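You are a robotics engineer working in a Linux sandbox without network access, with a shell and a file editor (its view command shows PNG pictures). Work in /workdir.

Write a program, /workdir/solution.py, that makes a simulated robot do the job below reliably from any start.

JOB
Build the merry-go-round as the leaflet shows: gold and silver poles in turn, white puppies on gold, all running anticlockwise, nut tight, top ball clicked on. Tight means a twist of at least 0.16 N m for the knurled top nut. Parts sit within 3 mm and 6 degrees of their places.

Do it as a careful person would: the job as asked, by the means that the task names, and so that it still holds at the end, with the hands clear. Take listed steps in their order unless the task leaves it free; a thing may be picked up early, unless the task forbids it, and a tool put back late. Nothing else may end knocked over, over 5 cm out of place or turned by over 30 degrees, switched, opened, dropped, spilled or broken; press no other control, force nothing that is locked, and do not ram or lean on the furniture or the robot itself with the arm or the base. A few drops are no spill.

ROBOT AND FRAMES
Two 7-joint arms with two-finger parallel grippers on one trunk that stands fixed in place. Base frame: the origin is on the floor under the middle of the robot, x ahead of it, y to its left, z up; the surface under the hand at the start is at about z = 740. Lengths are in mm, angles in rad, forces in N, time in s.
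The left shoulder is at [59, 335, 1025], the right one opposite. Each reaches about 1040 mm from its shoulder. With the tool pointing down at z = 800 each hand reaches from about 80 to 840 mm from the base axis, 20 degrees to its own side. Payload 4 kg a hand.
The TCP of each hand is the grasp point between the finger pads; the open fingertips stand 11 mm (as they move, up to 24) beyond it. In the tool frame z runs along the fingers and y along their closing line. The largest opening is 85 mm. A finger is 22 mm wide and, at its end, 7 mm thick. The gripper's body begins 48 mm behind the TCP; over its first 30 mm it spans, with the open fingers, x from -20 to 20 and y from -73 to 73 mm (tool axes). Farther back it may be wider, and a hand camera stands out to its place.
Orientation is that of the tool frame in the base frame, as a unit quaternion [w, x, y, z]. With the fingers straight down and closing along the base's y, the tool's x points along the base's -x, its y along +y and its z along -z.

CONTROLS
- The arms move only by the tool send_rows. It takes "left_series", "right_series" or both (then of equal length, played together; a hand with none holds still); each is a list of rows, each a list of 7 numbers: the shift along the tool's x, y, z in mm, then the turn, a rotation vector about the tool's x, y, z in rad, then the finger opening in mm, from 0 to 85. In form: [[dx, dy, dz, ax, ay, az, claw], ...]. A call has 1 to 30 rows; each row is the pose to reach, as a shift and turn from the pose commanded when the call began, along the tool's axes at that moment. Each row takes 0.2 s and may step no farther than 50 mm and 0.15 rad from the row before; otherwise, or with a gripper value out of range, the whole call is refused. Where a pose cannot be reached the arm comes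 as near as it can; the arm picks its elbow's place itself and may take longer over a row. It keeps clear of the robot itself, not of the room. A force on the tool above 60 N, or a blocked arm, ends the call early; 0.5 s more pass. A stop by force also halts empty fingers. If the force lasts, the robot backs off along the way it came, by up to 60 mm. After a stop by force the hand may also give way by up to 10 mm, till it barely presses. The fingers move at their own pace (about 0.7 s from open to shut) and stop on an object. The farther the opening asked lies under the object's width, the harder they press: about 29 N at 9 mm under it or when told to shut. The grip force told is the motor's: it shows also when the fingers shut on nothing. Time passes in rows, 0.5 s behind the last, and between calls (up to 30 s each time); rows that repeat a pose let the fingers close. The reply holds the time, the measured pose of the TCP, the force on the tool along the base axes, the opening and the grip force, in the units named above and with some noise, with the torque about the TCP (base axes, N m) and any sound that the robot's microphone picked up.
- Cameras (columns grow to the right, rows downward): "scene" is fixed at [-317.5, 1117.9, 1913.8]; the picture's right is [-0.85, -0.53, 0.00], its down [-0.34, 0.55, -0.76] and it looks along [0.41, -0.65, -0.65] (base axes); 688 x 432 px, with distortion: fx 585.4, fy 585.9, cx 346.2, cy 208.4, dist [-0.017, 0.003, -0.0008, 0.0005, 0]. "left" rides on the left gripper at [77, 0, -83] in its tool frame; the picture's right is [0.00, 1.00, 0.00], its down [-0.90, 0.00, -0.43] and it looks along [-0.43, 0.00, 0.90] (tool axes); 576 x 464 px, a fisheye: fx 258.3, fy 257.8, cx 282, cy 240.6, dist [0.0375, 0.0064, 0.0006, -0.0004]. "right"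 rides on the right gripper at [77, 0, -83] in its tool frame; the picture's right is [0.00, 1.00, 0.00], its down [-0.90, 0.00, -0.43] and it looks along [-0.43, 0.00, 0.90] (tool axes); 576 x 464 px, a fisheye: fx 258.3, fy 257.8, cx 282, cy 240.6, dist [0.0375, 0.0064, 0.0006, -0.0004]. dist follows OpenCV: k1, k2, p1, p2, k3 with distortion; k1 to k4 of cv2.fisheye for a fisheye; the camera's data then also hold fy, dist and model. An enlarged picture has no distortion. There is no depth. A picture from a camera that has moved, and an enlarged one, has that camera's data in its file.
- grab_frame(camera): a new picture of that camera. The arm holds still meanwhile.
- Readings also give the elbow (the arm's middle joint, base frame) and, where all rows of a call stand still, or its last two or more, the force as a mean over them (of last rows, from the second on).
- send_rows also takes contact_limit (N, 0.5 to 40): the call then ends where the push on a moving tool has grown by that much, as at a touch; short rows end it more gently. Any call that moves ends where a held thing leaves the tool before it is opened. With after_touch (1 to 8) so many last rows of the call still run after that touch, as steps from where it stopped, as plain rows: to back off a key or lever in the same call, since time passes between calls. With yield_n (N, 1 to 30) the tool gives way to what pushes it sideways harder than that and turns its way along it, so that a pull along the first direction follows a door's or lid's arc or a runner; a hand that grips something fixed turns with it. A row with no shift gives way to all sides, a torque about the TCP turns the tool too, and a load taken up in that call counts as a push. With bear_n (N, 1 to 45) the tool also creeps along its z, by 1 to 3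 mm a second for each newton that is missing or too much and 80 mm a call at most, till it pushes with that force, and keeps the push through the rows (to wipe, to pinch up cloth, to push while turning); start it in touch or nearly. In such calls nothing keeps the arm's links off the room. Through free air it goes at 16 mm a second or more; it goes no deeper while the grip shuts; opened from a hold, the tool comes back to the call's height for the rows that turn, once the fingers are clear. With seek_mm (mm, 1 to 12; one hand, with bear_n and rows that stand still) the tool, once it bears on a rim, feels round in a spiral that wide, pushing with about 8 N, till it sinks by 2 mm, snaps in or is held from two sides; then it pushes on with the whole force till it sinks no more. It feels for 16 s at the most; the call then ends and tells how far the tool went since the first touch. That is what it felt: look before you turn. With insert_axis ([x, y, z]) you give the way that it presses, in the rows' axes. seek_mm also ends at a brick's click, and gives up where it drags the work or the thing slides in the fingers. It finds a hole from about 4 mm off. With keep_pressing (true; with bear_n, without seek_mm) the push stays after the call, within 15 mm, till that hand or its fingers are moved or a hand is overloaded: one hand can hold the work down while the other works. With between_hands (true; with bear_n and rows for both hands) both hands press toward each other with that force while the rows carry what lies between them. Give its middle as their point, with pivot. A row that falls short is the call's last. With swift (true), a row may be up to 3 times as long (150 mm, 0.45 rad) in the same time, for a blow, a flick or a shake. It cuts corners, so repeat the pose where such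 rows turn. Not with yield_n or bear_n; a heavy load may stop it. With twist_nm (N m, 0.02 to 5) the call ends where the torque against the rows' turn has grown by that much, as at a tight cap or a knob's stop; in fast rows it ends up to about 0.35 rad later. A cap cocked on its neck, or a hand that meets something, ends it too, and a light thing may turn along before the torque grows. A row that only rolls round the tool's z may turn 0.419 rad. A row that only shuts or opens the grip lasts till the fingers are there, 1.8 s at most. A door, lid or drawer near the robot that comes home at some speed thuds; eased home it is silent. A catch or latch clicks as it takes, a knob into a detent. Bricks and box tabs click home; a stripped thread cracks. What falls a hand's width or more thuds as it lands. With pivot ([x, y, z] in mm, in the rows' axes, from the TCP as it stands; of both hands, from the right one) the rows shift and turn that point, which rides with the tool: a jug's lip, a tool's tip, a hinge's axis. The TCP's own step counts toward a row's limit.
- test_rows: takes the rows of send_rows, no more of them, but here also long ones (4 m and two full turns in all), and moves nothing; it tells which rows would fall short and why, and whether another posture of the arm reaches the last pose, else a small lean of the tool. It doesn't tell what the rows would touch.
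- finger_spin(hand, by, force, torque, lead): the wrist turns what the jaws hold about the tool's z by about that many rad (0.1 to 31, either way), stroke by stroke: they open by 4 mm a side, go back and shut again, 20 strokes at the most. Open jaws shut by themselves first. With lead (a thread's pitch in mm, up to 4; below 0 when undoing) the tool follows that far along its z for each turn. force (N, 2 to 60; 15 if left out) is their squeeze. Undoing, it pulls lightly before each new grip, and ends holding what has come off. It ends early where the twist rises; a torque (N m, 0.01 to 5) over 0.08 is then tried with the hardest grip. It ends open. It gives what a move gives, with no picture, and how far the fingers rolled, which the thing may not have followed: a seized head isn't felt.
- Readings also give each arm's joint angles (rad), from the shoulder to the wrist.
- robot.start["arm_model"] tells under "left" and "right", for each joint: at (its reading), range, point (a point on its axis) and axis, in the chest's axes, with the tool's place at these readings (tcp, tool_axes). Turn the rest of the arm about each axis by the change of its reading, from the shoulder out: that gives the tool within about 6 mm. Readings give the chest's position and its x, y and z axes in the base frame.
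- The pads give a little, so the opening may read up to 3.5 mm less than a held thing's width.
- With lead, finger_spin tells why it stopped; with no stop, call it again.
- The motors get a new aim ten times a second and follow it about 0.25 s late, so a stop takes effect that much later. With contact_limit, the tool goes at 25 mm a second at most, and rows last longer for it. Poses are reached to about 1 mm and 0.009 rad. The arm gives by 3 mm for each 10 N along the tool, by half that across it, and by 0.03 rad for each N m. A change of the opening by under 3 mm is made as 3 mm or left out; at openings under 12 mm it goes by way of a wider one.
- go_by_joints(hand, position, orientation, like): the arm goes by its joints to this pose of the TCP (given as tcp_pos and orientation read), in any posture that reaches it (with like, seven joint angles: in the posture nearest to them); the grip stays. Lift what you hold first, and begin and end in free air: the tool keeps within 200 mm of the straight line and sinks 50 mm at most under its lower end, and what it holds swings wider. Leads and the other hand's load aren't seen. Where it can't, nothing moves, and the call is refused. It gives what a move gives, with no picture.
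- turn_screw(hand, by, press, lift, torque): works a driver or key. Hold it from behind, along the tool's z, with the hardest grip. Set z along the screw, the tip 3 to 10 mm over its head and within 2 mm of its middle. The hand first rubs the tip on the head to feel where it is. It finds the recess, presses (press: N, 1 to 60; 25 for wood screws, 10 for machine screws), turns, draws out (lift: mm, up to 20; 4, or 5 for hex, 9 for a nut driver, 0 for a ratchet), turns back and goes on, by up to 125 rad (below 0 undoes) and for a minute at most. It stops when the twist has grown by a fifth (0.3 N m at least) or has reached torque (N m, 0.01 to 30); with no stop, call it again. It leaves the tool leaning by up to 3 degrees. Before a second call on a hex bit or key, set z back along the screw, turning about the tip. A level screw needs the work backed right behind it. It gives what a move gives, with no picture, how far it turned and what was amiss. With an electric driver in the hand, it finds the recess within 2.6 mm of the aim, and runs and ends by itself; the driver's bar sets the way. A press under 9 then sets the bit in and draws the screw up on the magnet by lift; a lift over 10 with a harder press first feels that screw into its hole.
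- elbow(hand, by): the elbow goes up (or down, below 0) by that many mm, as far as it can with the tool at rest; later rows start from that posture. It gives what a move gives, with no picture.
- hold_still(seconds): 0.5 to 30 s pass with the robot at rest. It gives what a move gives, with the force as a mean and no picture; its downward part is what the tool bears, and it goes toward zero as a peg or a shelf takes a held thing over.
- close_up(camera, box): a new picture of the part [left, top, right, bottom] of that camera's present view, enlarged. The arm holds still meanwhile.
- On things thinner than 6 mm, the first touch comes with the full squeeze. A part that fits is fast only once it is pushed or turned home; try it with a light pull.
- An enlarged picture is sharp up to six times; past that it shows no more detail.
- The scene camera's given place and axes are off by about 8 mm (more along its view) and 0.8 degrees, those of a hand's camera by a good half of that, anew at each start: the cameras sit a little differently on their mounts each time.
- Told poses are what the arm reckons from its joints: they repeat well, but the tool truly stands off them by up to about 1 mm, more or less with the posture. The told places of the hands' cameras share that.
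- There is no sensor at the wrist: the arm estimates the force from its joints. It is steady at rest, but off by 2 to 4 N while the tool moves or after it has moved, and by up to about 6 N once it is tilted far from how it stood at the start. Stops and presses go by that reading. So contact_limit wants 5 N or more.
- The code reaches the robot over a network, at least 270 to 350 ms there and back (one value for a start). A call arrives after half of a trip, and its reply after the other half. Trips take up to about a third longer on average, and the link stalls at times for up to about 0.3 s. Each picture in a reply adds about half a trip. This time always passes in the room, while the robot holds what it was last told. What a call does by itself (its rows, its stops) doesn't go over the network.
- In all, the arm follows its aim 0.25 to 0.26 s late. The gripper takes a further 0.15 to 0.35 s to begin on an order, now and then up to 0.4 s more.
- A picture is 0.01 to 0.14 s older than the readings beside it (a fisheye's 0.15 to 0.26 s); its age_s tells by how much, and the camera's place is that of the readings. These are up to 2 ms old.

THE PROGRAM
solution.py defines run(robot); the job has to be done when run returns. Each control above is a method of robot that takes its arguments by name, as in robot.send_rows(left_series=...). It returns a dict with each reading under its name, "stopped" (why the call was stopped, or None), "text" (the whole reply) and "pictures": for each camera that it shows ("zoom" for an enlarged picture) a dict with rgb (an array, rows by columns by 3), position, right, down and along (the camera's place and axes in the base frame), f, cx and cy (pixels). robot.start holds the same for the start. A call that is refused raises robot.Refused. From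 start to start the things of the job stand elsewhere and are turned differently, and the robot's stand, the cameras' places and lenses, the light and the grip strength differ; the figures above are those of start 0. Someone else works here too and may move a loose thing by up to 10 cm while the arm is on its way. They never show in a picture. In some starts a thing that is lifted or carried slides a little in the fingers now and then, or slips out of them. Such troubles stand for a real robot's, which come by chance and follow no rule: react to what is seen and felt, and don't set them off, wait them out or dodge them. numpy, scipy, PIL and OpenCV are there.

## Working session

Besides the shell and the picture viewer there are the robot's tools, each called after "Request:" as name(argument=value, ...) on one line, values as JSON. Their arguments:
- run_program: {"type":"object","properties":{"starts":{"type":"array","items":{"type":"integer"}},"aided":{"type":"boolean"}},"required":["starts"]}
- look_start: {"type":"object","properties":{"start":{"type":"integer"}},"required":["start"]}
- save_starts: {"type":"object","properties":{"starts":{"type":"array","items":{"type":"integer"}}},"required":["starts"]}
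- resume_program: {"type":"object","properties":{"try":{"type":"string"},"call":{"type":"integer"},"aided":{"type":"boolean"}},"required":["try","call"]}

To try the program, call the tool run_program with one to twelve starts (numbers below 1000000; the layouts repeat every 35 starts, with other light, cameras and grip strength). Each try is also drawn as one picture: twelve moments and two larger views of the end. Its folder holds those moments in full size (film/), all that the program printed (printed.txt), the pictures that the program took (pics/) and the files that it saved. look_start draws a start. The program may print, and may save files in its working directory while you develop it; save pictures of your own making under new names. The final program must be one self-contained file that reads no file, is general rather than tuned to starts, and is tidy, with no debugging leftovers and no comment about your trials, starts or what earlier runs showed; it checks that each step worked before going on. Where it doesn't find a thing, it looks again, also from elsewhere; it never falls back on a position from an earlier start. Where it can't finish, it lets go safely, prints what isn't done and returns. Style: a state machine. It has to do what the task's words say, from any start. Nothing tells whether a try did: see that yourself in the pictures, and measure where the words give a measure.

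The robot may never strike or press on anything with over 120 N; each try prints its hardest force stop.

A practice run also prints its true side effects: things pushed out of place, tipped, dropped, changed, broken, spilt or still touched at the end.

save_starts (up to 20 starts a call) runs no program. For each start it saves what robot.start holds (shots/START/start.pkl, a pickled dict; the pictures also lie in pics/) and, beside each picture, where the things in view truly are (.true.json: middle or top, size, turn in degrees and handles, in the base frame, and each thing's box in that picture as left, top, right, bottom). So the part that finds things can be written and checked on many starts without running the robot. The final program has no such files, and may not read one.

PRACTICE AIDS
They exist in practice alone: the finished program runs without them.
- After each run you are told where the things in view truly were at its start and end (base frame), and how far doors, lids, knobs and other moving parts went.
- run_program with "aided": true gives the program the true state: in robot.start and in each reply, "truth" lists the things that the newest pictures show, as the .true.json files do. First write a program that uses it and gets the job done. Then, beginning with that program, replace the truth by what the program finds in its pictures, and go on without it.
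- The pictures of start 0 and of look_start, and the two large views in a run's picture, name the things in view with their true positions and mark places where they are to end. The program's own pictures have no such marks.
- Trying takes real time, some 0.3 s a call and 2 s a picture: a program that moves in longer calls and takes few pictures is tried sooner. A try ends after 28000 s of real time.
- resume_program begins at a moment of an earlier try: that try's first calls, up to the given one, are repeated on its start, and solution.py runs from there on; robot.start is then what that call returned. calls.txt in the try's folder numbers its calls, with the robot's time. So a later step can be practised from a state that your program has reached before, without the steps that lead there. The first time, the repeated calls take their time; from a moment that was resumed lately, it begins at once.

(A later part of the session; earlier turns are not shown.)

```bash
cd /workdir; ls; ls dev dev/src; wc -l dev/src/*.py; cat solution.py; cat dev/harness.py
```

```text
dev
pics
runs
shots
solution.py
start0
dev:
__pycache__
build.py
cal1.py
cal2.py
col1.py
core0.py
corr7.pkl
dims.py
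dims2.py
dims3.py
dv.py
ed.py
errs.py
exp_ball.py
grip1.py
harness.py
lib0.py
m1.png
m2.png
mont.py
ortho0.py
prog.py
showlog.py
sl.py
solution_v5.py
src
src_v2
src_v3
src_v4
src_v5
stub.py
summ.py
t1.py
t10.py
t11.py
t12.py
t13.py
t14.py
t15.py
t16.py
t17.py
t18.py
t19.py
t2.py
t20.py
t21.py
t22.py
t23.py
t24.py
t25.py
t26.py
t27.py
t28.py
t29.py
t3.py
t30.py
t4.py
t5.py
t6.py
t7.py
t8.py
t9.py
t_arm.py
t_c.py
t_show.py

dev/src:
00_header.py
10_geometry.py
15_arm.py
20_parts.py
30_vision.py
50_hand.py
55_find.py
60_plan.py
70_job.py
    14 dev/src/00_header.py
   290 dev/src/10_geometry.py
   121 dev/src/15_arm.py
   212 dev/src/20_parts.py
   272 dev/src/30_vision.py
   284 dev/src/50_hand.py
   173 dev/src/55_find.py
   144 dev/src/60_plan.py
   645 dev/src/70_job.py
  2155 total
import sys; sys.path.insert(0,'/workdir/dev')
import harness
def run(robot):
    harness.go(robot)
"""development wrapper: logs fits and states, saves overlays, checkpoints"""
import sys,time,pickle,os,copy,traceback; sys.path.insert(0,'/workdir/dev')
import numpy as np, cv2
def instrument(P,robot,pictures=True):
    S=dict(n=0,calls=0,t=0,state='',t0=time.time(),truth=None); log=open('log.txt','w'); os.makedirs('fits',exist_ok=True)
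    def say(*a): print(*a,file=log,flush=True)
    P.say=say
    def pr(*a): print(*a); say('  !!',*a)
    P.print=pr
    class R:
        Refused=robot.Refused; start=robot.start
        def __getattr__(s,name):
            f=getattr(robot,name)
            def g(**kw):
                try: r=f(**kw)
                except robot.Refused as e:
                    say('   REFUSED',name,e,{k:np.round(v,3).tolist() if k!='hand' else v for k,v in kw.items() if 'series' not in k},'from',S.get('q',{}).get(kw.get('hand'))); raise
                S['calls']+=1; S['t']=r.get('t',S['t'])
                if 'left_width' in r: S['q']={h:(r[h+'_joint angles'],r[h+'_tcp_pos']) for h in('left','right')}
                if name=='go_by_joints' and np.abs(np.array(r[kw['hand']+'_joint angles'])-kw['like']).max()>0.6: say('   POSTURE',S['calls'],np.round(kw['like'],2).tolist(),r[kw['hand']+'_joint angles'],r['text'][:200].replace('\n',' '))
                if name=='send_rows':
                    for h in('left','right'):
                        if h+'_series' in kw and r[h+'_joint angles'][5]<0: say('   FLIPPED',S['calls'],r[h+'_joint angles'])
                if r.get('truth'):
                    S['truth']=r['truth']; th=r['truth']['things'] if isinstance(r['truth'],dict) else r['truth']; K=S.setdefault('known',{})
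                    for t in th: K[t['name']]=t
                    K['poles']=[t for t in th if 'pole' in t['name']]
                extra=[k for k in r if 'sound' in k or 'heard' in k]
                if r.get('stopped') or extra or name in('finger_spin',) or (name=='test_rows' and 'short' in r['text']):
                    say(f"   call {S['calls']+S.get('base',0)} {name} stopped={r.get('stopped')}",{k:r[k] for k in extra+['fingers rolled','strokes'] if k in r},r['text'][-300:] if name=='test_rows' else '',
                        *[f"{h}: F={r[h+'_contact_force']} w={r[h+'_width']} p={r[h+'_tcp_pos']}" for h in('left','right') if h+'_width' in r and (h+'_series' in kw or kw.get('hand')==h)])
                return r
            return g
    def draw(v,shape,T,solids):
        im=v.picture['rgb'][...,::-1].copy(); pts=v.contour(shape,T,solids,260)[0]
        for u in P.pixels(v.picture,v.local(P.carry(T,pts))): cv2.circle(im,tuple(np.round(u*8).astype(int).tolist()),7,(255,0,255),-1,cv2.LINE_AA,3)
        return im
    names={id(k.shape):k.name for k in vars(P).values() if isinstance(k,P.Kind)}; names[id(P.ROD_TIP)]='rod tip'
    def true_off(shape,T):
        th=S['truth'] or []; th=th['things'] if isinstance(th,dict) else th; pts=P.carry(T,shape.skin[:,0]); m=(pts.min(0)+pts.max(0))/2
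        key=names.get(id(shape),'?').split()[-1].replace('spacer','column')
        c=[np.array(t['centre'])-m for t in th if key in t['name']]
        return ' true-%s'%np.round(min(c,key=np.linalg.norm),1) if c else ''
    def report(tag,views,shape,T,r,solids,axes=np.eye(3),piv=None):
        piv=shape.middle if piv is None else piv; S['n']+=1
        say(f"   {tag}#{S['n']} q={r.quality:.2f} at {P.carry(r.T,piv).round(1)} d={((P.carry(r.T,piv)-P.carry(T,piv))@axes).round(1)} rot={np.degrees(P.rotvec(r.T[:3,:3]@T[:3,:3].T)@axes).round(1)} lean={np.degrees(P.angle_between(r.T[:3,2],P.Z)):.1f}"+true_off(shape,r.T))
        if pictures: cv2.imwrite(f"fits/{S['n']:03d}_{S['state']}.jpg",np.hstack([cv2.resize(draw(v,shape,r.T,solids),(576,576)) for v in views]))
        pickle.dump(dict(views=[dict(pic=v.picture,tool=v.tool,lens=v.hand.lens,green=v.hand.green,width=v.hand.width) for v in views],T=T,found=r.T,state=S['state'],part=S.get('part'),tag=tag,shape=names.get(id(shape)),solids=[(names.get(id(a)),b) for a,b in solids],truth=S['truth']),open(f"fits/{S['n']:03d}.pkl",'wb'))
    fit0=P.fit
    def fit(views,shape,T,doubt,solids,*a,**k):
        r=fit0(views,shape,T,doubt,solids,*a,**k)
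        if S['state'] not in('survey','take_stock','calibrate','search') and views[0].picture['f']>300 and not S.get('quiet'):
            report('fit',views,shape,T,r,solids,piv=a[2] if len(a)>2 else k.get('pivot'))
        return r
    P.fit=fit
    def quietly(name,after):
        f0=getattr(P,name)
        def f(*a,**k):
            S['quiet']=S.get('quiet',0)+1
            try: r=f0(*a,**k)
            finally: S['quiet']-=1
            after(r,*a,**k); return r
        setattr(P,name,f)
    quietly("located",lambda r,views,shape,starts,reach,doubt,solids,**k: report('loc',views,shape,starts[0],r,solids,piv=k.get('pivot')))
    quietly('in_fingers',lambda r,view,shape,grip,pivot,solids: report('held',[view],shape,view.tool@grip,r,solids,piv=pivot))
    quietly('measured',lambda r,views,thing,scene: report('meas',views,thing.shape,thing.T,r,scene.solids(scene.riders(thing))))
    cal0=P.calibrate
    def cal(views,shape,T,solids):
        S['cal']=S.get('cal',0)+1
        pickle.dump(dict(views=[dict(pic=v.picture,tool=v.tool,lens=v.hand.lens,green=v.hand.green,width=v.hand.width) for v in views],T=T,shape=names.get(id(shape)),side=views[0].hand.side,solids=[(names.get(id(a)),b) for a,b in solids],truth=S['truth']),open(f"fits/cal{S['cal']}.pkl",'wb'))
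        r=cal0(views,shape,T,solids); e=P.inverse(P.LENS)@views[0].hand.lens
        say('   calibrate',len(views),'q',round(r.quality,2),r.T[:3,3].round(1),e[:3,3].round(2),np.degrees(P.rotvec(e[:3,:3])).round(2))
        if pictures: cv2.imwrite(f"fits/cal{S['cal']}.jpg",np.hstack([cv2.resize(draw(v,shape,r.T,solids),(288,288)) for v in views]))
        return r
    P.calibrate=cal
    def leans(job):
        T=S.get('known',{}); tt=T.get('teal turntable')
        if not tt or not job.turntable.carrier: return
        out=[]
        for t in T.get('poles',[]):
            c=np.array(t['centre'][:2])-tt['centre'][:2]
            if abs(np.linalg.norm(c)-64)<9 and abs(t['centre'][2]-827)<4: out.append((t['name'][0],round(np.degrees(np.arctan2(c[1],c[0]))),t['tilt']))
        if out: say('   truth leans',out,'table',tt['yaw'],tt['tilt'])
    travel0=P.Hand.travel
    def travel(hand,goal,then=()):
        try: return travel0(hand,goal,then)
        except P.Stuck as e:
            if 'slipped' in str(e): raise
            f=f"stuck_{S['calls']+S.get('base',0)}.pkl"; say('   travel stuck',e,f)
            checkpoint(P,S['job'],S,f,dict(side=hand.side,goal=goal,then=then)); raise
    P.Hand.travel=travel
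    enter0=P.Job.enter
    def enter(job,state):
        S['job']=job; S['state']=state.__name__; S['part']=job.part.kind.name if job.steps else None
        say(f"[{S['calls']+S.get('base',0)} t={S['t']:.0f} real={time.time()-S['t0']:.0f}] {state.__name__} {job.part.kind.name if job.steps else ''}")
        if state.__name__=='next_step':
            checkpoint(P,job,S); leans(job)
        if state.__name__=='search': checkpoint(P,job,S,f"pre_{S['calls']+S.get('base',0)}.pkl")
        if state.__name__=='grasp':
            p=job.pick; say('   pick',p.hand.side,'tilt',round(np.degrees(P.angle_between(p.tool[:3,2],-P.Z))),'yaw',round(np.degrees(P.wrap(P.heading(p.tool[:3,1])-np.pi/2))),'open',p.opening,'cost',round(p.cost,2))
        before=[None if t.T is None else t.middle for t in job.scene.things]
        r=enter0(job,state)
        if state.__name__=='take_stock':
            say('   ',[(t.kind.name,None if t.T is None else t.middle.round().astype(int).tolist()) for t in job.large+job.small])
        if state.__name__=='search':
            say('    moved:',[(t.kind.name,None if b is None else b.round().astype(int).tolist(),None if t.T is None else t.middle.round().astype(int).tolist(),None if t.T is None else round(np.degrees(P.angle_between(t.T[:3,2],P.Z)))) for t,b in zip(job.scene.things,before) if (b is None)!=(t.T is None) or b is not None and not any(o is not None and u.kind is t.kind and np.linalg.norm(o-t.middle)<0.5 for u,o in zip(job.scene.things,before))])
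        if state.__name__ in('take_stock','search'):
            pickle.dump(dict(log=[dict(hand=v.hand.side,tag='survey',pic=v.picture,tool=v.tool,opening=round(min(85,v.hand.width))) for v in job.views],truth=S['truth'],green={h.side:h.green for h in job.hands},lens={h.side:h.lens for h in job.hands}),open(f"views_{S['calls']+S.get('base',0)}.pkl",'wb'))
        return r
    P.Job.enter=enter
    return R(),S
def checkpoint(P,job,S,file=None,extra=None):
    th=job.scene.things
    d=dict(things=[(None if t.carrier is None else th.index(t.carrier),t.offset) for t in th],left=sum(1 for s in job.steps if s.carrier),table=job.scene.table,
           hands=[dict(lens=h.lens,claw=h.claw,green=h.green,fisheye=h.fisheye,arm=h.arm.__dict__) for h in job.hands],model=job.robot.start.get('arm_model'))
    d['v2']=d['v3']=1; d['extra']=extra; d['now']=[dict(T=h.T,angles=h.angles,width=h.width,grip=h.grip,load=None if h.load is None else th.index(h.load)) for h in job.hands]
    d['chest']={k:job.robot.start[k] for k in('chest position','chest axes')}
    pickle.dump(d,open(file or f"ck_{S['calls']+S.get('base',0)}.pkl",'wb'))
def restore(P,robot,file):
    d=pickle.load(open(file,'rb')); st=dict(robot.start)
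    if 'left_tcp_pos' not in st: st.update(robot.hold_still(seconds=0.5))
    st['arm_model']=d['model']; st['pictures']={s:h['fisheye'] for s,h in zip(('left','right'),d['hands'])}
    type(robot).start=st; job=P.Job(robot); th=job.scene.things
    for t,(c,o) in zip(th,d['things']): t.carrier=None if c is None else th[c]; t.offset=o
    job.steps=job.steps[len(job.steps)-d['left']+('v3' not in d):]; job.scene.table=d['table']
    for h,e in zip(job.hands,d['hands']): h.lens,h.claw,h.green=e['lens'],e['claw'],e['green']
    job.uncalibrated=[]; job.rounds=1
    return job
def go(robot,resume=None,stop=None,setup=None):
    import prog as P
    R,S=instrument(P,robot)
    if resume:
        job=restore(P,R,resume); state=job.next_step; S['base']=int(resume.split('_')[-1][:-4])
    else: job=P.Job(R); state=job.survey
    if setup: setup(P,job)
    try:
        while state and not (stop and stop(job,state)): state=job.enter(state)
    except Exception: traceback.print_exc(file=sys.stdout)
    print('left',len(job.steps),'t',S['t'],'real',round(time.time()-S['t0']))
    job.S=S; return job

def offline(file):
    import prog as P
    d=pickle.load(open(file,'rb'))
    class R: start=dict(pickle.load(open('/workdir/shots/0/start.pkl','rb')),**d['chest'])
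    job=restore(P,R(),file)
    for h,e in zip(job.hands,d['now']): h.T,h.angles,h.width,h.grip=e['T'],e['angles'],e['width'],e['grip']; h.load=None if e['load'] is None else job.scene.things[e['load']]
    return job,d['extra']
```

```bash
cd /workdir/dev/src; cat 00_header.py 10_geometry.py 15_arm.py 20_parts.py
```

```text
"""Builds the puppy merry-go-round as its leaflet shows.

Every part has a geometric model. The hand cameras find the parts by colour and then measure them by
fitting the models' edges to close pictures. Grips, views and paths are chosen by testing a model of
the gripper against those of the things. The class Job at the end is the state machine.
"""
import contextlib
import functools
import itertools
from collections import Counter, namedtuple

import cv2
import numpy as np
from scipy.spatial.transform import Rotation
# ---------------------------------------------------------------- geometry

X, Y, Z = np.eye(3)
RED, TEAL, GOLD, WHITE, BROWN, WOOD, GREEN, PLAIN, STRIPED = range(9)


def unit(v):
    v = np.asarray(v, float)
    return v / np.maximum(np.linalg.norm(v, axis=-1, keepdims=True), 1e-9)


def turn(axis, angle):
    return Rotation.from_rotvec(np.asarray(axis, float) * angle).as_matrix()


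def rotvec(R):
    return Rotation.from_matrix(R).as_rotvec()


def orthonormal(R):
    return Rotation.from_matrix(R).as_matrix()


def pose(p=(0, 0, 0), R=np.eye(3)):
    T = np.eye(4)
    T[:3, :3], T[:3, 3] = R, p
    return T


def inverse(T):
    return pose(-T[:3, :3].T @ T[:3, 3], T[:3, :3].T)


def carry(T, points):
    return np.asarray(points, float) @ T[:3, :3].T + T[:3, 3]


def shifted(T, by):
    return pose(T[:3, 3] + by, T[:3, :3])


def angle_between(a, b):
    return float(np.arccos(np.clip(unit(a) @ unit(b), -1, 1)))


def least_turn(a, b):
    """The shortest rotation that takes direction a to direction b."""
    axis = np.cross(a, b)
    if np.linalg.norm(axis) < 1e-9:
        axis = np.cross(a, X if abs(a[0]) < 0.9 else Y)
    return turn(unit(axis), angle_between(a, b))


def heading(v):
    return float(np.arctan2(v[1], v[0]))


def wrap(angle, period=2 * np.pi):
    return (angle + period / 2) % period - period / 2


def flat(angle):
    return np.array([np.cos(angle), np.sin(angle), 0.0])


def thin_out(count, most):
    return np.unique(np.linspace(0, count - 1, min(count, most)).astype(int))


def steps(low, high, size):
    count = max(1, round((high - low) / size))
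    return low + (np.arange(count) + 0.5) * (high - low) / count


def samples(*columns):
    return np.stack(np.broadcast_arrays(*columns), 1)


class Outline:
    """A closed polygon with its signed distance field."""
    CELL, MARGIN = 0.25, 24.0

    def __init__(self, corners):
        self.corners = np.array(corners, float)
        ahead = np.roll(self.corners, -1, axis=0)
        if (self.corners[:, 0] * ahead[:, 1] - self.corners[:, 1] * ahead[:, 0]).sum() < 0:
            self.corners = self.corners[::-1]
        self.sides = np.roll(self.corners, -1, axis=0) - self.corners
        self.normals = unit(self.sides[:, ::-1] * [1, -1])
        self.low, self.high = self.corners.min(0) - self.MARGIN, self.corners.max(0) + self.MARGIN
        width, height = np.ceil((self.high - self.low) / self.CELL).astype(int) + 1
        mask = np.zeros((height, width), np.uint8)
        cv2.fillPoly(mask, [np.round((self.corners - self.low) / self.CELL * 16).astype(np.int32)], 1, shift=4)
        outside = cv2.distanceTransform(1 - mask, cv2.DIST_L2, 5)
        inside = cv2.distanceTransform(mask, cv2.DIST_L2, 5)
        self.field = (outside - inside + mask) * self.CELL

    def about_axis(self):
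        """For the profile of a solid body: one that has no side along the axis."""
        return Outline([(r or -30, z) for r, z in self.corners]) if self.corners[:, 0].min() == 0 else self

    def distance(self, u, v):
        cu, cv = np.clip(u, self.low[0], self.high[0]), np.clip(v, self.low[1], self.high[1])
        near = self.field[((cv - self.low[1]) / self.CELL + 0.5).astype(int),
                          ((cu - self.low[0]) / self.CELL + 0.5).astype(int)]
        return near + np.hypot(u - cu, v - cv)

    def walk(self, spacing):
        """Points along the sides, each with the number of its side."""
        counts = np.maximum(1, np.round(np.linalg.norm(self.sides, axis=1) / spacing)).astype(int)
        side = np.repeat(np.arange(len(counts)), counts)
        share = np.concatenate([(np.arange(n) + 0.5) / n for n in counts])
        return self.corners[side] + self.sides[side] * share[:, None], side


class Shape:
    """A rigid body: distance fields, edge samples and coloured surface samples.

    An edge sample is a point, its tangent and the normals of its two faces; a surface sample is a
    point and its normal.
    """

    def __init__(self, fields, edges, skin, colours):
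        self.fields, self.edges, self.skin, self.colours = fields, edges, skin, colours
        points = skin[:, 0]
        self.middle, self.half = (points.max(0) + points.min(0)) / 2, (points.max(0) - points.min(0)) / 2
        self.radius = np.linalg.norm(points - self.middle, axis=1).max() + 2

    def __add__(self, other):
        return Shape(self.fields + other.fields, np.concatenate([self.edges, other.edges]),
                     np.concatenate([self.skin, other.skin]), np.concatenate([self.colours, other.colours]))

    def at(self, T):
        def move(samples):
            moved = samples @ T[:3, :3].T
            moved[:, 0] += T[:3, 3]
            return moved
        back = inverse(T)
        return Shape([(field, frame @ back) for field, frame in self.fields],
                     move(self.edges), move(self.skin), self.colours)

    def painted(self, colour, where):
        """The same body with another colour on the surface points that `where` picks."""
        return Shape(self.fields, self.edges, self.skin, np.where(where(*self.skin[:, 0].T), colour, self.colours))

    def only(self, where):
        """The same body, to be looked for only by the edges and surface points that `where` picks."""
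        return Shape(self.fields, self.edges[where(*self.edges[:, 0].T)], *[a[where(*self.skin[:, 0].T)] for a in (self.skin, self.colours)])

    def plain(self):
        """The same body, as an obstacle that is not looked for."""
        return Shape(self.fields, self.edges[:0], self.skin, np.full(len(self.skin), PLAIN))

    def distance(self, points):
        return np.min([field(carry(frame, points)) for field, frame in self.fields], axis=0)

    def hides(self, points, eye):
        """Which of the points lie behind this body, seen from the eye."""
        way = unit(eye - points)
        along = ((self.middle - points) * way).sum(1)
        miss = np.linalg.norm(points + along[:, None] * way - self.middle, axis=1)
        hidden = np.zeros(len(points), bool)
        travelled = np.maximum(0.8, along - self.radius)
        end = np.minimum(along + self.radius, np.linalg.norm(eye - points, axis=1) - 30)
        live = np.flatnonzero((miss < self.radius) & (travelled < end))
        for step in range(30):
            if not len(live):
                break
            gap = self.distance(points[live] + way[live] * travelled[live, None])
            hidden[live] = gap < -0.3
            travelled[live] += np.maximum(gap, 0.8 + 0.1 * step)
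            live = live[~hidden[live] & (travelled[live] < end[live])]
        return hidden

    def contour(self, eye, most, wanted):
        """Wanted edge points seen from the eye, the direction across each, and which ones are silhouette."""
        point, tangent, first, second = self.edges.transpose(1, 0, 2)
        sight = eye - point
        a, b = (first * sight).sum(1) > 0, (second * sight).sum(1) > 0
        crease = (first * second).sum(1) < np.cos(0.5)
        pick = np.flatnonzero((a != b) | (crease & a))
        pick = pick[wanted(point[pick])]
        pick = pick[thin_out(len(pick), 2 * most)]
        pick = pick[~self.hides(point[pick] + 0.3 * unit(first[pick] + second[pick]), eye)]
        pick = pick[thin_out(len(pick), most)]
        across = unit(np.cross(tangent[pick], sight[pick]))
        across *= np.where((across * (first[pick] + second[pick])).sum(1) < 0, -1, 1)[:, None]
        return point[pick], across, (a != b)[pick]

    def face(self, eye, most, wanted):
        """Wanted surface points well seen from the eye, their colours, and which share of all they stand for."""
        point, normal = self.skin.transpose(1, 0, 2)
        facing = np.flatnonzero((normal * unit(eye - point)).sum(1) > 0.35)
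        pick = np.random.default_rng(0).permutation(facing[wanted(point[facing])])
        share, pick = len(pick) / max(len(facing), 1), pick[:2 * most]
        pick = pick[~self.hides(point[pick] + 0.3 * normal[pick], eye)][:most]
        return point[pick], self.colours[pick], share


def lathe(profile, colour=PLAIN, spacing=2.0):
    """A body turned about z from a closed profile of (radius, height) corners."""
    outline = Outline(profile)
    section = outline.about_axis()

    def ring(vector, angles):
        return np.c_[vector[0] * np.cos(angles), vector[0] * np.sin(angles), np.full(len(angles), vector[1])]

    def spread(radius):
        return np.linspace(0, 2 * np.pi, int(max(12, 2 * np.pi * radius / spacing)), endpoint=False)

    edges, skin = [], []
    for k, corner in enumerate(outline.corners):
        if corner[0] > 0:
            angles = spread(1.5 * corner[0])
            edges.append(np.stack([ring(corner, angles), ring((1, 0), angles + np.pi / 2),
                                   ring(outline.normals[k - 1], angles), ring(outline.normals[k], angles)], 1))
    angles = np.linspace(0, 2 * np.pi, 72, endpoint=False)
    for point, k in zip(*outline.walk(spacing / 1.5)):
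        if point[0] > 0 and outline.normals[k, 0] > 0.1:
            edges.append(np.stack([ring(point, angles), ring(unit(outline.sides[k]), angles),
                                   ring(outline.normals[k], angles - np.pi / 72),
                                   ring(outline.normals[k], angles + np.pi / 72)], 1))
    for point, k in zip(*outline.walk(spacing)):
        if point[0] > 0:
            skin.append(np.stack([ring(point, spread(point[0])), ring(outline.normals[k], spread(point[0]))], 1))
    skin = np.concatenate(skin)
    return Shape([(lambda p: section.distance(np.hypot(p[:, 0], p[:, 1]), p[:, 2]), np.eye(4))],
                 np.concatenate(edges), skin, np.full(len(skin), colour))


def square(profile, colour=PLAIN, spacing=1.5):
    """A body of square section about z from a closed profile of (half width, height) corners."""
    outline = Outline(profile)
    section = outline.about_axis()
    edges, skin = [], []
    for k, (half, z) in enumerate(outline.corners):
        if half > 0:
            (r0, z0), (r1, z1) = outline.normals[k - 1], outline.normals[k]
            edges.append(samples(samples(half, steps(-half, half, spacing / 1.5), z), Y, [r0, 0, z0], [r1, 0, z1]))
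    for (half, z), k in zip(*outline.walk(spacing)):
        if half > 0:
            (dr, dz), (nr, nz) = outline.sides[k], outline.normals[k]
            edges.append(np.array([[[half, half, z], unit([dr, dr, dz]), [nr, 0, nz], [0, nr, nz]]]))
            skin.append(samples(samples(half, steps(-half, half, spacing), z), [nr, 0, nz]))
    edges, skin = (np.concatenate([np.concatenate(side) @ turn(Z, k * np.pi / 2) for k in range(4)]) for side in (edges, skin))
    return Shape([(lambda p: section.distance(np.abs(p[:, :2]).max(1), p[:, 2]), np.eye(4))],
                 edges, skin, np.full(len(skin), colour))


def prism(corners, half_width, colour=PLAIN, spacing=2.0):
    """A body drawn out along y from an outline of (x, z) corners."""
    outline = Outline(corners)

    def lift(points, y):
        points = np.atleast_2d(points)
        return np.stack(np.broadcast_arrays(points[:, 0], y, points[:, 1]), 1)

    def field(p):
        across, along = outline.distance(p[:, 0], p[:, 2]), np.abs(p[:, 1]) - half_width
        return np.hypot(np.maximum(across, 0), np.maximum(along, 0)) + np.minimum(np.maximum(across, along), 0)

    (x0, z0), (x1, z1) = outline.corners.min(0), outline.corners.max(0)
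    grid = np.stack(np.meshgrid(steps(x0, x1, spacing), steps(z0, z1, spacing)), -1).reshape(-1, 2)
    grid = grid[outline.distance(*grid.T) < 0]
    rim, side = outline.walk(spacing / 1.5)
    edges, skin = [], []
    for sign in (-1, 1):
        edges.append(samples(lift(rim, sign * half_width), lift(unit(outline.sides[side]), 0),
                             lift(outline.normals[side], 0), sign * Y))
        skin.append(samples(lift(grid, sign * half_width), sign * Y))
    for y in steps(-half_width, half_width, spacing / 1.5):
        edges.append(samples(lift(outline.corners, y), Y, lift(np.roll(outline.normals, 1, 0), 0),
                             lift(outline.normals, 0)))
    rim, side = outline.walk(spacing)
    for y in steps(-half_width, half_width, spacing):
        skin.append(samples(lift(rim, y), lift(outline.normals[side], 0)))
    skin = np.concatenate(skin)
    return Shape([(field, np.eye(4))], np.concatenate(edges), skin, np.full(len(skin), colour))


def block(half_x, half_y, bottom, top, colour=PLAIN, spacing=2.0):
    return prism([(-half_x, bottom), (half_x, bottom), (half_x, top), (-half_x, top)], half_y, colour, spacing)


def tube(bore, radius, bottom, top, colour=PLAIN, spacing=2.0):
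    return lathe([(bore, bottom), (radius, bottom), (radius, top), (bore, top)], colour, spacing)


def joined(shapes):
    return functools.reduce(Shape.__add__, shapes)
# ---------------------------------------------------------------- arms

LENS = pose([76.8, 0, -82.7], turn(Y, -np.radians(25.5)) @ turn(Z, np.pi / 2))


def tool_axes(yaw, tilt=0.0):
    """Fingers down and the camera toward the robot, then tilted (the camera rises) and turned."""
    return turn(Z, yaw) @ np.diag([-1.0, 1, -1]) @ turn(Y, tilt)


def fingertip(opening):
    """How far the fingertips stand beyond the TCP."""
    return np.sqrt(57.5 ** 2 - (opening / 2 - 5.7) ** 2) - 33


def bar(start, end, half_x, half_thickness, spacing):
    """A link with blunt ends between two (y, z) points of the tool frame."""
    start, end = np.array([0, *start]), np.array([0, *end])
    length, t = np.linalg.norm(end - start), half_thickness
    corners = [(-t, -0.4 * t), (-0.4 * t, -t), (0.4 * t, -t), (t, -0.4 * t)]
    corners += [(-x, length - z) for x, z in corners]
    along = unit(end - start)
    return prism(corners, half_x, spacing=spacing).at(pose(start, np.column_stack([np.cross(X, along), X, along])))


@functools.cache
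def gripper_body():
    palm = prism([(-20, -48), (20, -48), (41, -80), (41, -100), (-41, -100), (-41, -80)], 20, spacing=5)
    wrist = lathe([(0, -76), (20, -76), (32, -93), (39, -95), (39, -142), (46, -150), (46, -356), (0, -356)], spacing=9)
    return (palm.at(pose(R=turn(Z, np.pi / 2))) + wrist + block(12, 21, -123, -82, spacing=4).at(pose([-37, 0, 0]))
            + block(18, 17, -30, -4, spacing=5).at(LENS) + prism([(37, -128), (37, -113), (70, -98), (70, -113)], 12, spacing=6)
            + block(24, 47, -176, -128, spacing=8).at(pose([59, 0, 0])))


@functools.cache
def gripper(opening):
    """The whole hand in the tool frame, at an opening in whole mm."""
< truncated lines 342-378 >
...ain):
        before, axis, after = chain[:, :-2], chain[:, 1:-1], chain[:, 2:]
        return np.arctan2((np.cross(before, after) * axis).sum(-1), (before * after).sum(-1))

    def forward(self, angles):
        """The tool's pose and the places of shoulder, elbow and wrist."""
        T, joints = np.eye(4), []
        for point, axis, angle in zip(self.points, self.axes, angles - self.rest):
            joints.append(carry(T, point))
            R = turn(axis, angle)
            T = T @ pose(point - R @ point, R)
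        return T @ self.tool, np.array(joints[1::2])

    def postures(self, T):
        """For each swivel of the elbow, joint angles near those that give the pose, and their strain."""
        wrist = T[:3, 3] - self.hand * T[:3, 2]
        span, way = np.linalg.norm(wrist - self.shoulder), unit(wrist - self.shoulder)
        along = (span ** 2 + self.upper ** 2 - self.lower ** 2) / (2 * span)
        if not self.upper - self.lower < span < self.upper + self.lower - 12 or np.linalg.norm(self.columns - wrist[:2], axis=1).min() < 165:
            return np.zeros((len(self.SWIVELS), 7)), np.full(len(self.SWIVELS), np.inf)
        up = unit(Z - way * way[2])
        out = np.outer(np.cos(self.SWIVELS), up) + np.outer(np.sin(self.SWIVELS), np.cross(way, up))
        elbow = self.shoulder + along * way + np.sqrt(self.upper ** 2 - along ** 2) * out
        twists = self.twists(self.chain(unit(elbow - self.shoulder), unit(wrist - elbow), T))
        angles = wrap(self.rest + self.signs * (twists - self.rest_twists))
        room = np.minimum(angles - self.low, self.high - angles)
        inward = self.side * (self.shoulder[1] - elbow[:, 1])
        strain = (3 * np.exp(-room / 0.18).sum(1) + 0.6 * self.SWIVELS ** 2 + 0.1 * angles[:, 0] ** 2
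                  + (np.maximum(inward, 0) / 200) ** 2)
        free = (elbow[:, 2] > 1080) & (np.linalg.norm(elbow[:, :2] - self.columns[2], axis=1) > 130)
        return angles, np.where((room.min(1) > 0.09) & free, strain, np.inf)

    def posture(self, poses, now=None):
        """The easiest joint angles for the first pose from which the others follow, and the strain."""
        angles, strains = zip(*map(self.postures, poses))
        strain = np.max(strains, axis=0)
        for before, after in zip(angles, angles[1:]):
            strain[np.abs(after - before)[:, 3:].max(1) > 1.6] = np.inf
        if now is not None:
            strain = strain + 0.25 * np.abs(angles[0] - now).max(1)
        return angles[0][strain.argmin()], strain.min()

    def nearest(self, T, now):
        """The joint angles for the pose that lie nearest to the present ones; the present ones, if none lie near."""
        angles, _ = self.postures(T)
        usable = ((angles > self.low) & (angles < self.high)).all(1)
        gap = np.where(usable, np.abs(angles - now).max(1), np.inf)
        return angles[gap.argmin()] if gap.min() < 1.4 else now
# ---------------------------------------------------------------- the things

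TABLE, TRAY_HEIGHT, BORE, ROD_TOP, POLE_TOP = 740.0, 18.0, 4.45, 214.0, 96.0
UPRIGHT, GLOBE = [np.eye(4)], 19.5 * Z
BALL_APPROACHES = [(0, 0, 7, 0), (25, 0, 6, 0.2), (-25, 0, 6, 0.2), (45, 0, 4.5, 1), (-45, 0, 4.5, 1), (0, 6, 6, 2), (0, -6, 6, 2)]


def spins(count, period=2 * np.pi):
    return [pose(R=turn(Z, angle)) for angle in np.arange(count) * period / count]


def skews(most, pace):
    """Turns about z to either side by up to so many degrees, the smallest first."""
    return [pose(R=turn(Z, np.radians(angle))) for angle in sorted(np.arange(-most, most + 1, pace), key=abs)]


def lying(height, rise=0.0, headings=spins(12, np.pi)):
    """Rest poses with the part's z axis level, or rising by an angle, and its origin at this height."""
    return [spin @ pose([0, 0, height], turn(Y, np.pi / 2 - rise)) for spin in headings]


Style = namedtuple('Style', 'width point grip cost')


def styles(width, point, across, depth, tilts, cost=0.0, facing=np.eye(3)):
    """Ways to hold a part by a point, the earlier tilts (in degrees) being preferred.

    The point lies `depth` behind the fingertips and `across` off the pads' middle. The fingers close
    along the y axis of `facing`. A style's grip is the part's pose in the tool frame.
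    """
    on_pad = [across, 0, fingertip(width) - depth]
    return [Style(width, np.array(point), pose(on_pad, tool_axes(0, np.radians(tilt)).T) @ inverse(pose(point, facing)), cost + 0.15 * rank)
            for rank, tilt in enumerate(tilts)]


def low_styles(width, point, overlap, tilts, cost, facing=np.eye(3), plumb=0):
    """Grips close over the table: the lowest corner of the pads reaches past the held point only by the overlap.

    `plumb` is the tilt at which the tool points straight down when the part lies on the table.
    """
    leans = np.radians(np.subtract(tilts, plumb))
    return [styles(width, point, overlap * np.sin(lean) - 11 * np.sign(lean), overlap * np.cos(lean), [tilt], cost + 0.15 * rank, facing)[0]
            for rank, (tilt, lean) in enumerate(zip(tilts, leans))]


def fallen_styles(width, point, overlap, cost=3, facing=np.eye(3)):
    """Grips for a part that lies on its side; the slanting ones let it be stood up."""
    tilts = np.array([45, 57, 70, 90, 110, 128])
    return [style for sign in (1, -1) for style in low_styles(width, point, overlap, sign * tilts, cost, facing, sign * 90)]


def puppy_styles(half_turn):
    """A standing puppy is held by its flanks, a lying one from nose to tail or from a foot to what is above it."""
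    grips = styles(12, 18.5 * Z, 0, 6.5, (-22, 22, -28, 28, -15, 15, -35, 35, 0), 0, half_turn)
    for overlap, cost in ((4.5, 3), (2, 5)):
        grips += fallen_styles(53.7, [1.65, 0, 29.3], overlap, cost, turn(Z, np.pi / 2) @ half_turn)
        for roll in (np.pi / 2, -np.pi / 2):
            grips += low_styles(35.6, [18.5, 0, 20.3], overlap, (0, 25, -25), cost, turn(X, roll) @ half_turn)
            grips += low_styles(32.5, [-22, 0, 17.4], overlap, (0, 25, -25), cost + 2, turn(X, roll) @ half_turn)
    return grips


def ball_styles(T):
    """The top ball rests in any pose and is taken from any side: best by its globe alone, else over globe and neck."""
    grips = []
    for spin, (tilt, across, depth, cost) in itertools.product(spins(24), BALL_APPROACHES):
        facing = T[:3, :3].T @ spin[:3, :3]
        grip = styles(25, GLOBE, across, depth, (tilt,), 0, facing)[0].grip
        points = carry(grip, BALL.shape.skin[:, 0])
        span = points[(np.abs(points[:, 0]) < 12) & (points[:, 2] < fingertip(25) + 1), 1]
        width = np.ptp(span)
        grips.append(Style(width, GLOBE, shifted(grip, -(span.min() + width / 2) * Y), cost + 3 * abs(grip[1, 2]) + 4 * (width > 25.5)))
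    return grips


class Kind:
    """A kind of thing: its shape, the colour it is sought by, the poses it may rest in and how it is held.

    `sides` are the turns about its axis by which it may be gripped, `seatings` those in which it may
    be built in, and `flips` the turns upside down that leave it the same. A disc seldom stands on its rim.
    For a thing on which others may come to lie, `deck` gives the height of its top at x and y.
    """

    def __init__(self, name, shape, colour, rests=UPRIGHT, grips=(), sides=spins(24), seatings=spins(24), flips=False, deck=None):
        self.name, self.shape, self.colour, self.rests, self.deck = name, shape, colour, rests, deck
        self.grips, self.sides, self.seatings = grips, sides, seatings
        self.usual_rests = [rest for rest in rests if carry(rest, shape.middle)[2] < 1.2 * shape.middle[2]]
        self.flips = [np.eye(4)] + [pose(2 * shape.middle, turn(Y, np.pi))] * flips


def pole_shape(collar, colour):
    return square([(0, 0), (3, 0), (3, collar - 4), (5.5, collar - 4), (5.5, collar), (3, collar), (3, POLE_TOP - 4),
                   (1.5, POLE_TOP), (0, POLE_TOP)], colour)


def puppy_shape(colour):
    outline = [(-26.2, 1), (-15.2, 2.5), (-9.7, 7), (9.8, 7), (16.3, 2.5), (25.8, 2.5), (17.6, 13), (19.8, 19), (21.8, 24.2),
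               (26.3, 25), (28.3, 27), (28.5, 29.5), (27.3, 31.5), (24.8, 32.3), (23.3, 35.5), (20.3, 37.6), (17.3, 38.1),
               (14.3, 37.2), (12, 34.5), (11.3, 31), (11.1, 27), (8.3, 23.2), (3.3, 23.9), (-2.7, 23.9), (-8.7, 23),
               (-13.2, 21.5), (-16.7, 22.7), (-19.7, 25.5), (-21.3, 29.5), (-21.4, 33), (-23.1, 33.8), (-25.2, 30),
               (-24.7, 25), (-22.2, 20.5), (-19.4, 17.5), (-18.7, 13)]
    hole = square([(3.35, 20), (5, 20), (5, 23.8), (3.35, 23.8)]).only(lambda x, y, z: (np.maximum(abs(x), abs(y)) < 3.5) & (z > 23.5) | (z == 20))
    return prism(outline, 6, colour) + hole


def ball_shape():
    globe = [(round(12.6 * np.cos(a), 3), GLOBE[2] + 12.6 * np.sin(a)) for a in np.linspace(-0.883, np.pi / 2, 14)]
    return lathe([(0, 8), (4.2, 8), (4.2, 0), (8, 0), *globe], RED, 1.5)


def tray_deck(x, y):
    return np.where((abs(x) < BOARD.half[0]) & (abs(y) < BOARD.half[1]), TRAY_HEIGHT, -np.inf)


def round_deck(radii, heights):
    return lambda x, y: np.interp(np.hypot(x, y), radii, heights, right=-np.inf)


def peg(x, y, height=8):
    return tube(0, 3.5, 0, height, spacing=4).at(pose([x, y, TRAY_HEIGHT]))


POLE_HOLDERS = [pose([-62, y, TRAY_HEIGHT]) for y in 95 - 38 * np.arange(6)]
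CRADLES = [pose([x, y, TRAY_HEIGHT], turn(Z, -np.pi / 2)) for x in (-120, -68) for y in (-78, 0, 78)]
SOCKETS = [spin @ pose([64, 0, 6]) for spin in spins(6)]
SOCKET = square([(3.35, 0), (7, 0), (7, 14), (5.2, 14), (3.35, 11)], GOLD)
ROD = lathe([(0, 24), (4, 24), (4, ROD_TOP - 1), (3, ROD_TOP), (0, ROD_TOP)])
ROD_TIP = ROD.only(lambda x, y, z: z > ROD_TOP - 30)
BOARD = block(150, 118, 0, TRAY_HEIGHT, WOOD, 8)
SLANTS = (25, -25, 45, -45)
SKEWS = skews(20, 5)

LEAFLET = Kind('leaflet', prism([(0, 0), (146, 268), (165, 0)], 211, WHITE, 10).only(lambda x, y, z: x < 0.55 * z + 2), WHITE, SKEWS)
POLE_TRAY = Kind('pole tray', BOARD + joined(
    [block(7.5, 7.5, 0, 16, spacing=4).at(T) for T in POLE_HOLDERS] + [peg(-116, y) for y in (89, 32, -14, -56, -95)]
    + [peg(-11, -95), peg(56, 20, 20)]).plain(), WOOD, SKEWS, deck=tray_deck)
PUPPY_TRAY = Kind('puppy tray', BOARD + joined(
    [block(31, 9.5, 0, 5, spacing=4).at(T @ pose([1.3, 0, 0])) for T in CRADLES] + [peg(58, 0, 20)]).plain(), WOOD, SKEWS,
    deck=tray_deck)
BASE = Kind('base', lathe([(0, 6), (92, 6), (92, 15.6), (85, 15.6), (85, 24), (0, 24)], RED, 4) + ROD, RED,
            deck=round_deck([85], [24]))
RING = Kind('bearing ring', tube(BORE, 18, 0, 9, WHITE), WHITE, UPRIGHT + lying(18), flips=True,
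            grips=styles(36, 7 * Z, 6, 3, (-35, -39)) + low_styles(36, 5 * Z, 3.3, (0, 20, -20, 45, -45), 1)
            + fallen_styles(36, 4.5 * Z, 5, 6))
TURNTABLE = Kind('turntable', tube(BORE, 86, 0, 6, TEAL, 4) + tube(BORE, 15, 6, 27, WHITE, 2.5) + joined([SOCKET.at(T) for T in SOCKETS]),
                 TEAL, spins(8, np.pi / 3), styles(30, 17.5 * Z, 4, 6, (-36, -40)) + styles(30, 17 * Z, 0, 8, (0,), 1),
                 deck=round_deck([86], [6]))
DRUM = Kind('drum', tube(BORE, 23, 0, 44, TEAL + STRIPED, 2.5), TEAL + STRIPED, UPRIGHT + lying(23),
            styles(46, 23 * Z, 2, 10, (-38, -44, -50, -57, 75, 90, 45, 0)), flips=True)
SPACER = Kind('spacer', tube(BORE, 11, 0, 33, GOLD), GOLD, UPRIGHT + lying(11),
              styles(22, 20 * Z, 3, 7, (-36, -42)) + styles(22, 17 * Z, 0, 5, (-50, 75, 90, 45, 0), 0.5), flips=True)
POLE_GRIPS = styles(6, 85 * Z, 0, 11, (0, 15, -15, 28, -28)) + fallen_styles(6, 64 * Z, 2.6)
GOLD_POLE = Kind('gold pole', pole_shape(46, GOLD), GOLD, spins(4, np.pi / 2) + lying(8, -0.054, spins(48)), POLE_GRIPS, spins(4), spins(4))
SILVER_POLE = Kind('silver pole', pole_shape(27, PLAIN), WHITE, spins(4, np.pi / 2) + lying(6.5, -0.038, spins(48)), POLE_GRIPS, spins(4), spins(4))
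PUPPY_RESTS = spins(24) + [spin @ pose(6 * Z, turn(X, roll)) for roll in (np.pi / 2, -np.pi / 2) for spin in spins(24)]
PUPPY_GRIPS = puppy_styles(np.eye(3)) + puppy_styles(turn(Z, np.pi))
WHITE_PUPPY = Kind('white puppy', puppy_shape(WHITE), WHITE, PUPPY_RESTS, PUPPY_GRIPS, spins(1), spins(1))
BROWN_PUPPY = Kind('brown puppy', puppy_shape(BROWN), BROWN, PUPPY_RESTS, PUPPY_GRIPS, spins(1), spins(1))
CANOPY = Kind('canopy', lathe([(BORE, 9), (84, 9), (84, 0), (88, 0), (88, 12), (14, 31), (14, 47.7), (BORE, 47.7)], GOLD, 3.5)
              .painted(RED + STRIPED, lambda x, y, z: (z > 12) & (np.hypot(x, y) > 14.5)), RED, deck=round_deck([14, 88], [31, 12]),
              grips=styles(28, 40 * Z, 0, 7, (0,)) + styles(28, 41 * Z, 0, 5, (15, -15), 1) + low_styles(28, 41 * Z, 7, SLANTS[:2], 3))
BEAD = Kind('bead', lathe([(BORE, 0), (9, 0), (12, 3.5), (13.2, 8), (12, 12.5), (9, 16), (BORE, 16)], TEAL, 1.5), TEAL,
            UPRIGHT + lying(13.2), low_styles(26.4, 8 * Z, 5.8, (0,), 0) + low_styles(26.4, 8 * Z, 6, SLANTS, 3)
            + fallen_styles(26.4, 8 * Z, 5, 6), flips=True)
NUT = Kind('nut', lathe([(4.3, 0), (7, 0), (7, 4), (13.8, 4), (13.8, 11.4), (13.2, 12), (4.3, 12)], GOLD, 1.5), GOLD, UPRIGHT + lying(13.8),
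           low_styles(27.6, 8 * Z, 5, (0,), 0) + low_styles(27.6, 8 * Z, 5.5, SLANTS, 2) + fallen_styles(27.6, 8 * Z, 5, 6))
BALL = Kind('top ball', ball_shape(), RED, UPRIGHT + lying(8.2, 0.235, spins(18)) + lying(16.2, -0.21, spins(12)), ball_styles, spins(1))
NECK = BALL.shape.only(lambda x, y, z: z < 9.5)
POLE_TIP_GRIPS = styles(6, 90 * Z, 0, 5, (0, 15, -15))
PRESS_ON_BALL = [styles(0, 32 * Z, 0, -5, (0,), 0, spin[:3, :3])[0] for spin in spins(24)]


class Thing:
    """One thing on the table. It may ride on another, its carrier. `misses` are places where it was sought in vain."""

    def __init__(self, kind):
        self.kind, self.shape, self.carrier, self.offset, self.misses = kind, kind.shape, None, None, []

    @property
    def T(self):
        return self.carrier.T @ self.offset if self.carrier else self.offset

    @property
    def middle(self):
        return carry(self.T, self.shape.middle)

    @property
    def grips(self):
        return self.kind.grips(self.T) if callable(self.kind.grips) else self.kind.grips

    @property
    def like_rests(self):
        """The rest poses that have the same side up as the thing has now."""
        nearest = max(rest[2, :3] @ self.T[2, :3] for rest in self.kind.rests)
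        return [rest for rest in self.kind.rests if rest[2, :3] @ self.T[2, :3] > nearest - 0.01]

    def rides_on(self, other):
        return self is other or (self.carrier is not None and self.carrier.rides_on(other))

    def put(self, T, carrier=None):
        self.carrier, self.offset = carrier, inverse(carrier.T) @ T if carrier else T

    def shift_to(self, T):
        self.put(T, self.carrier)

    @contextlib.contextmanager
    def supposed(self, T):
        """Lets the thing be elsewhere while a plan is tried."""
        truth = self.carrier, self.offset
        self.put(T)
        yield
        self.carrier, self.offset = truth
```

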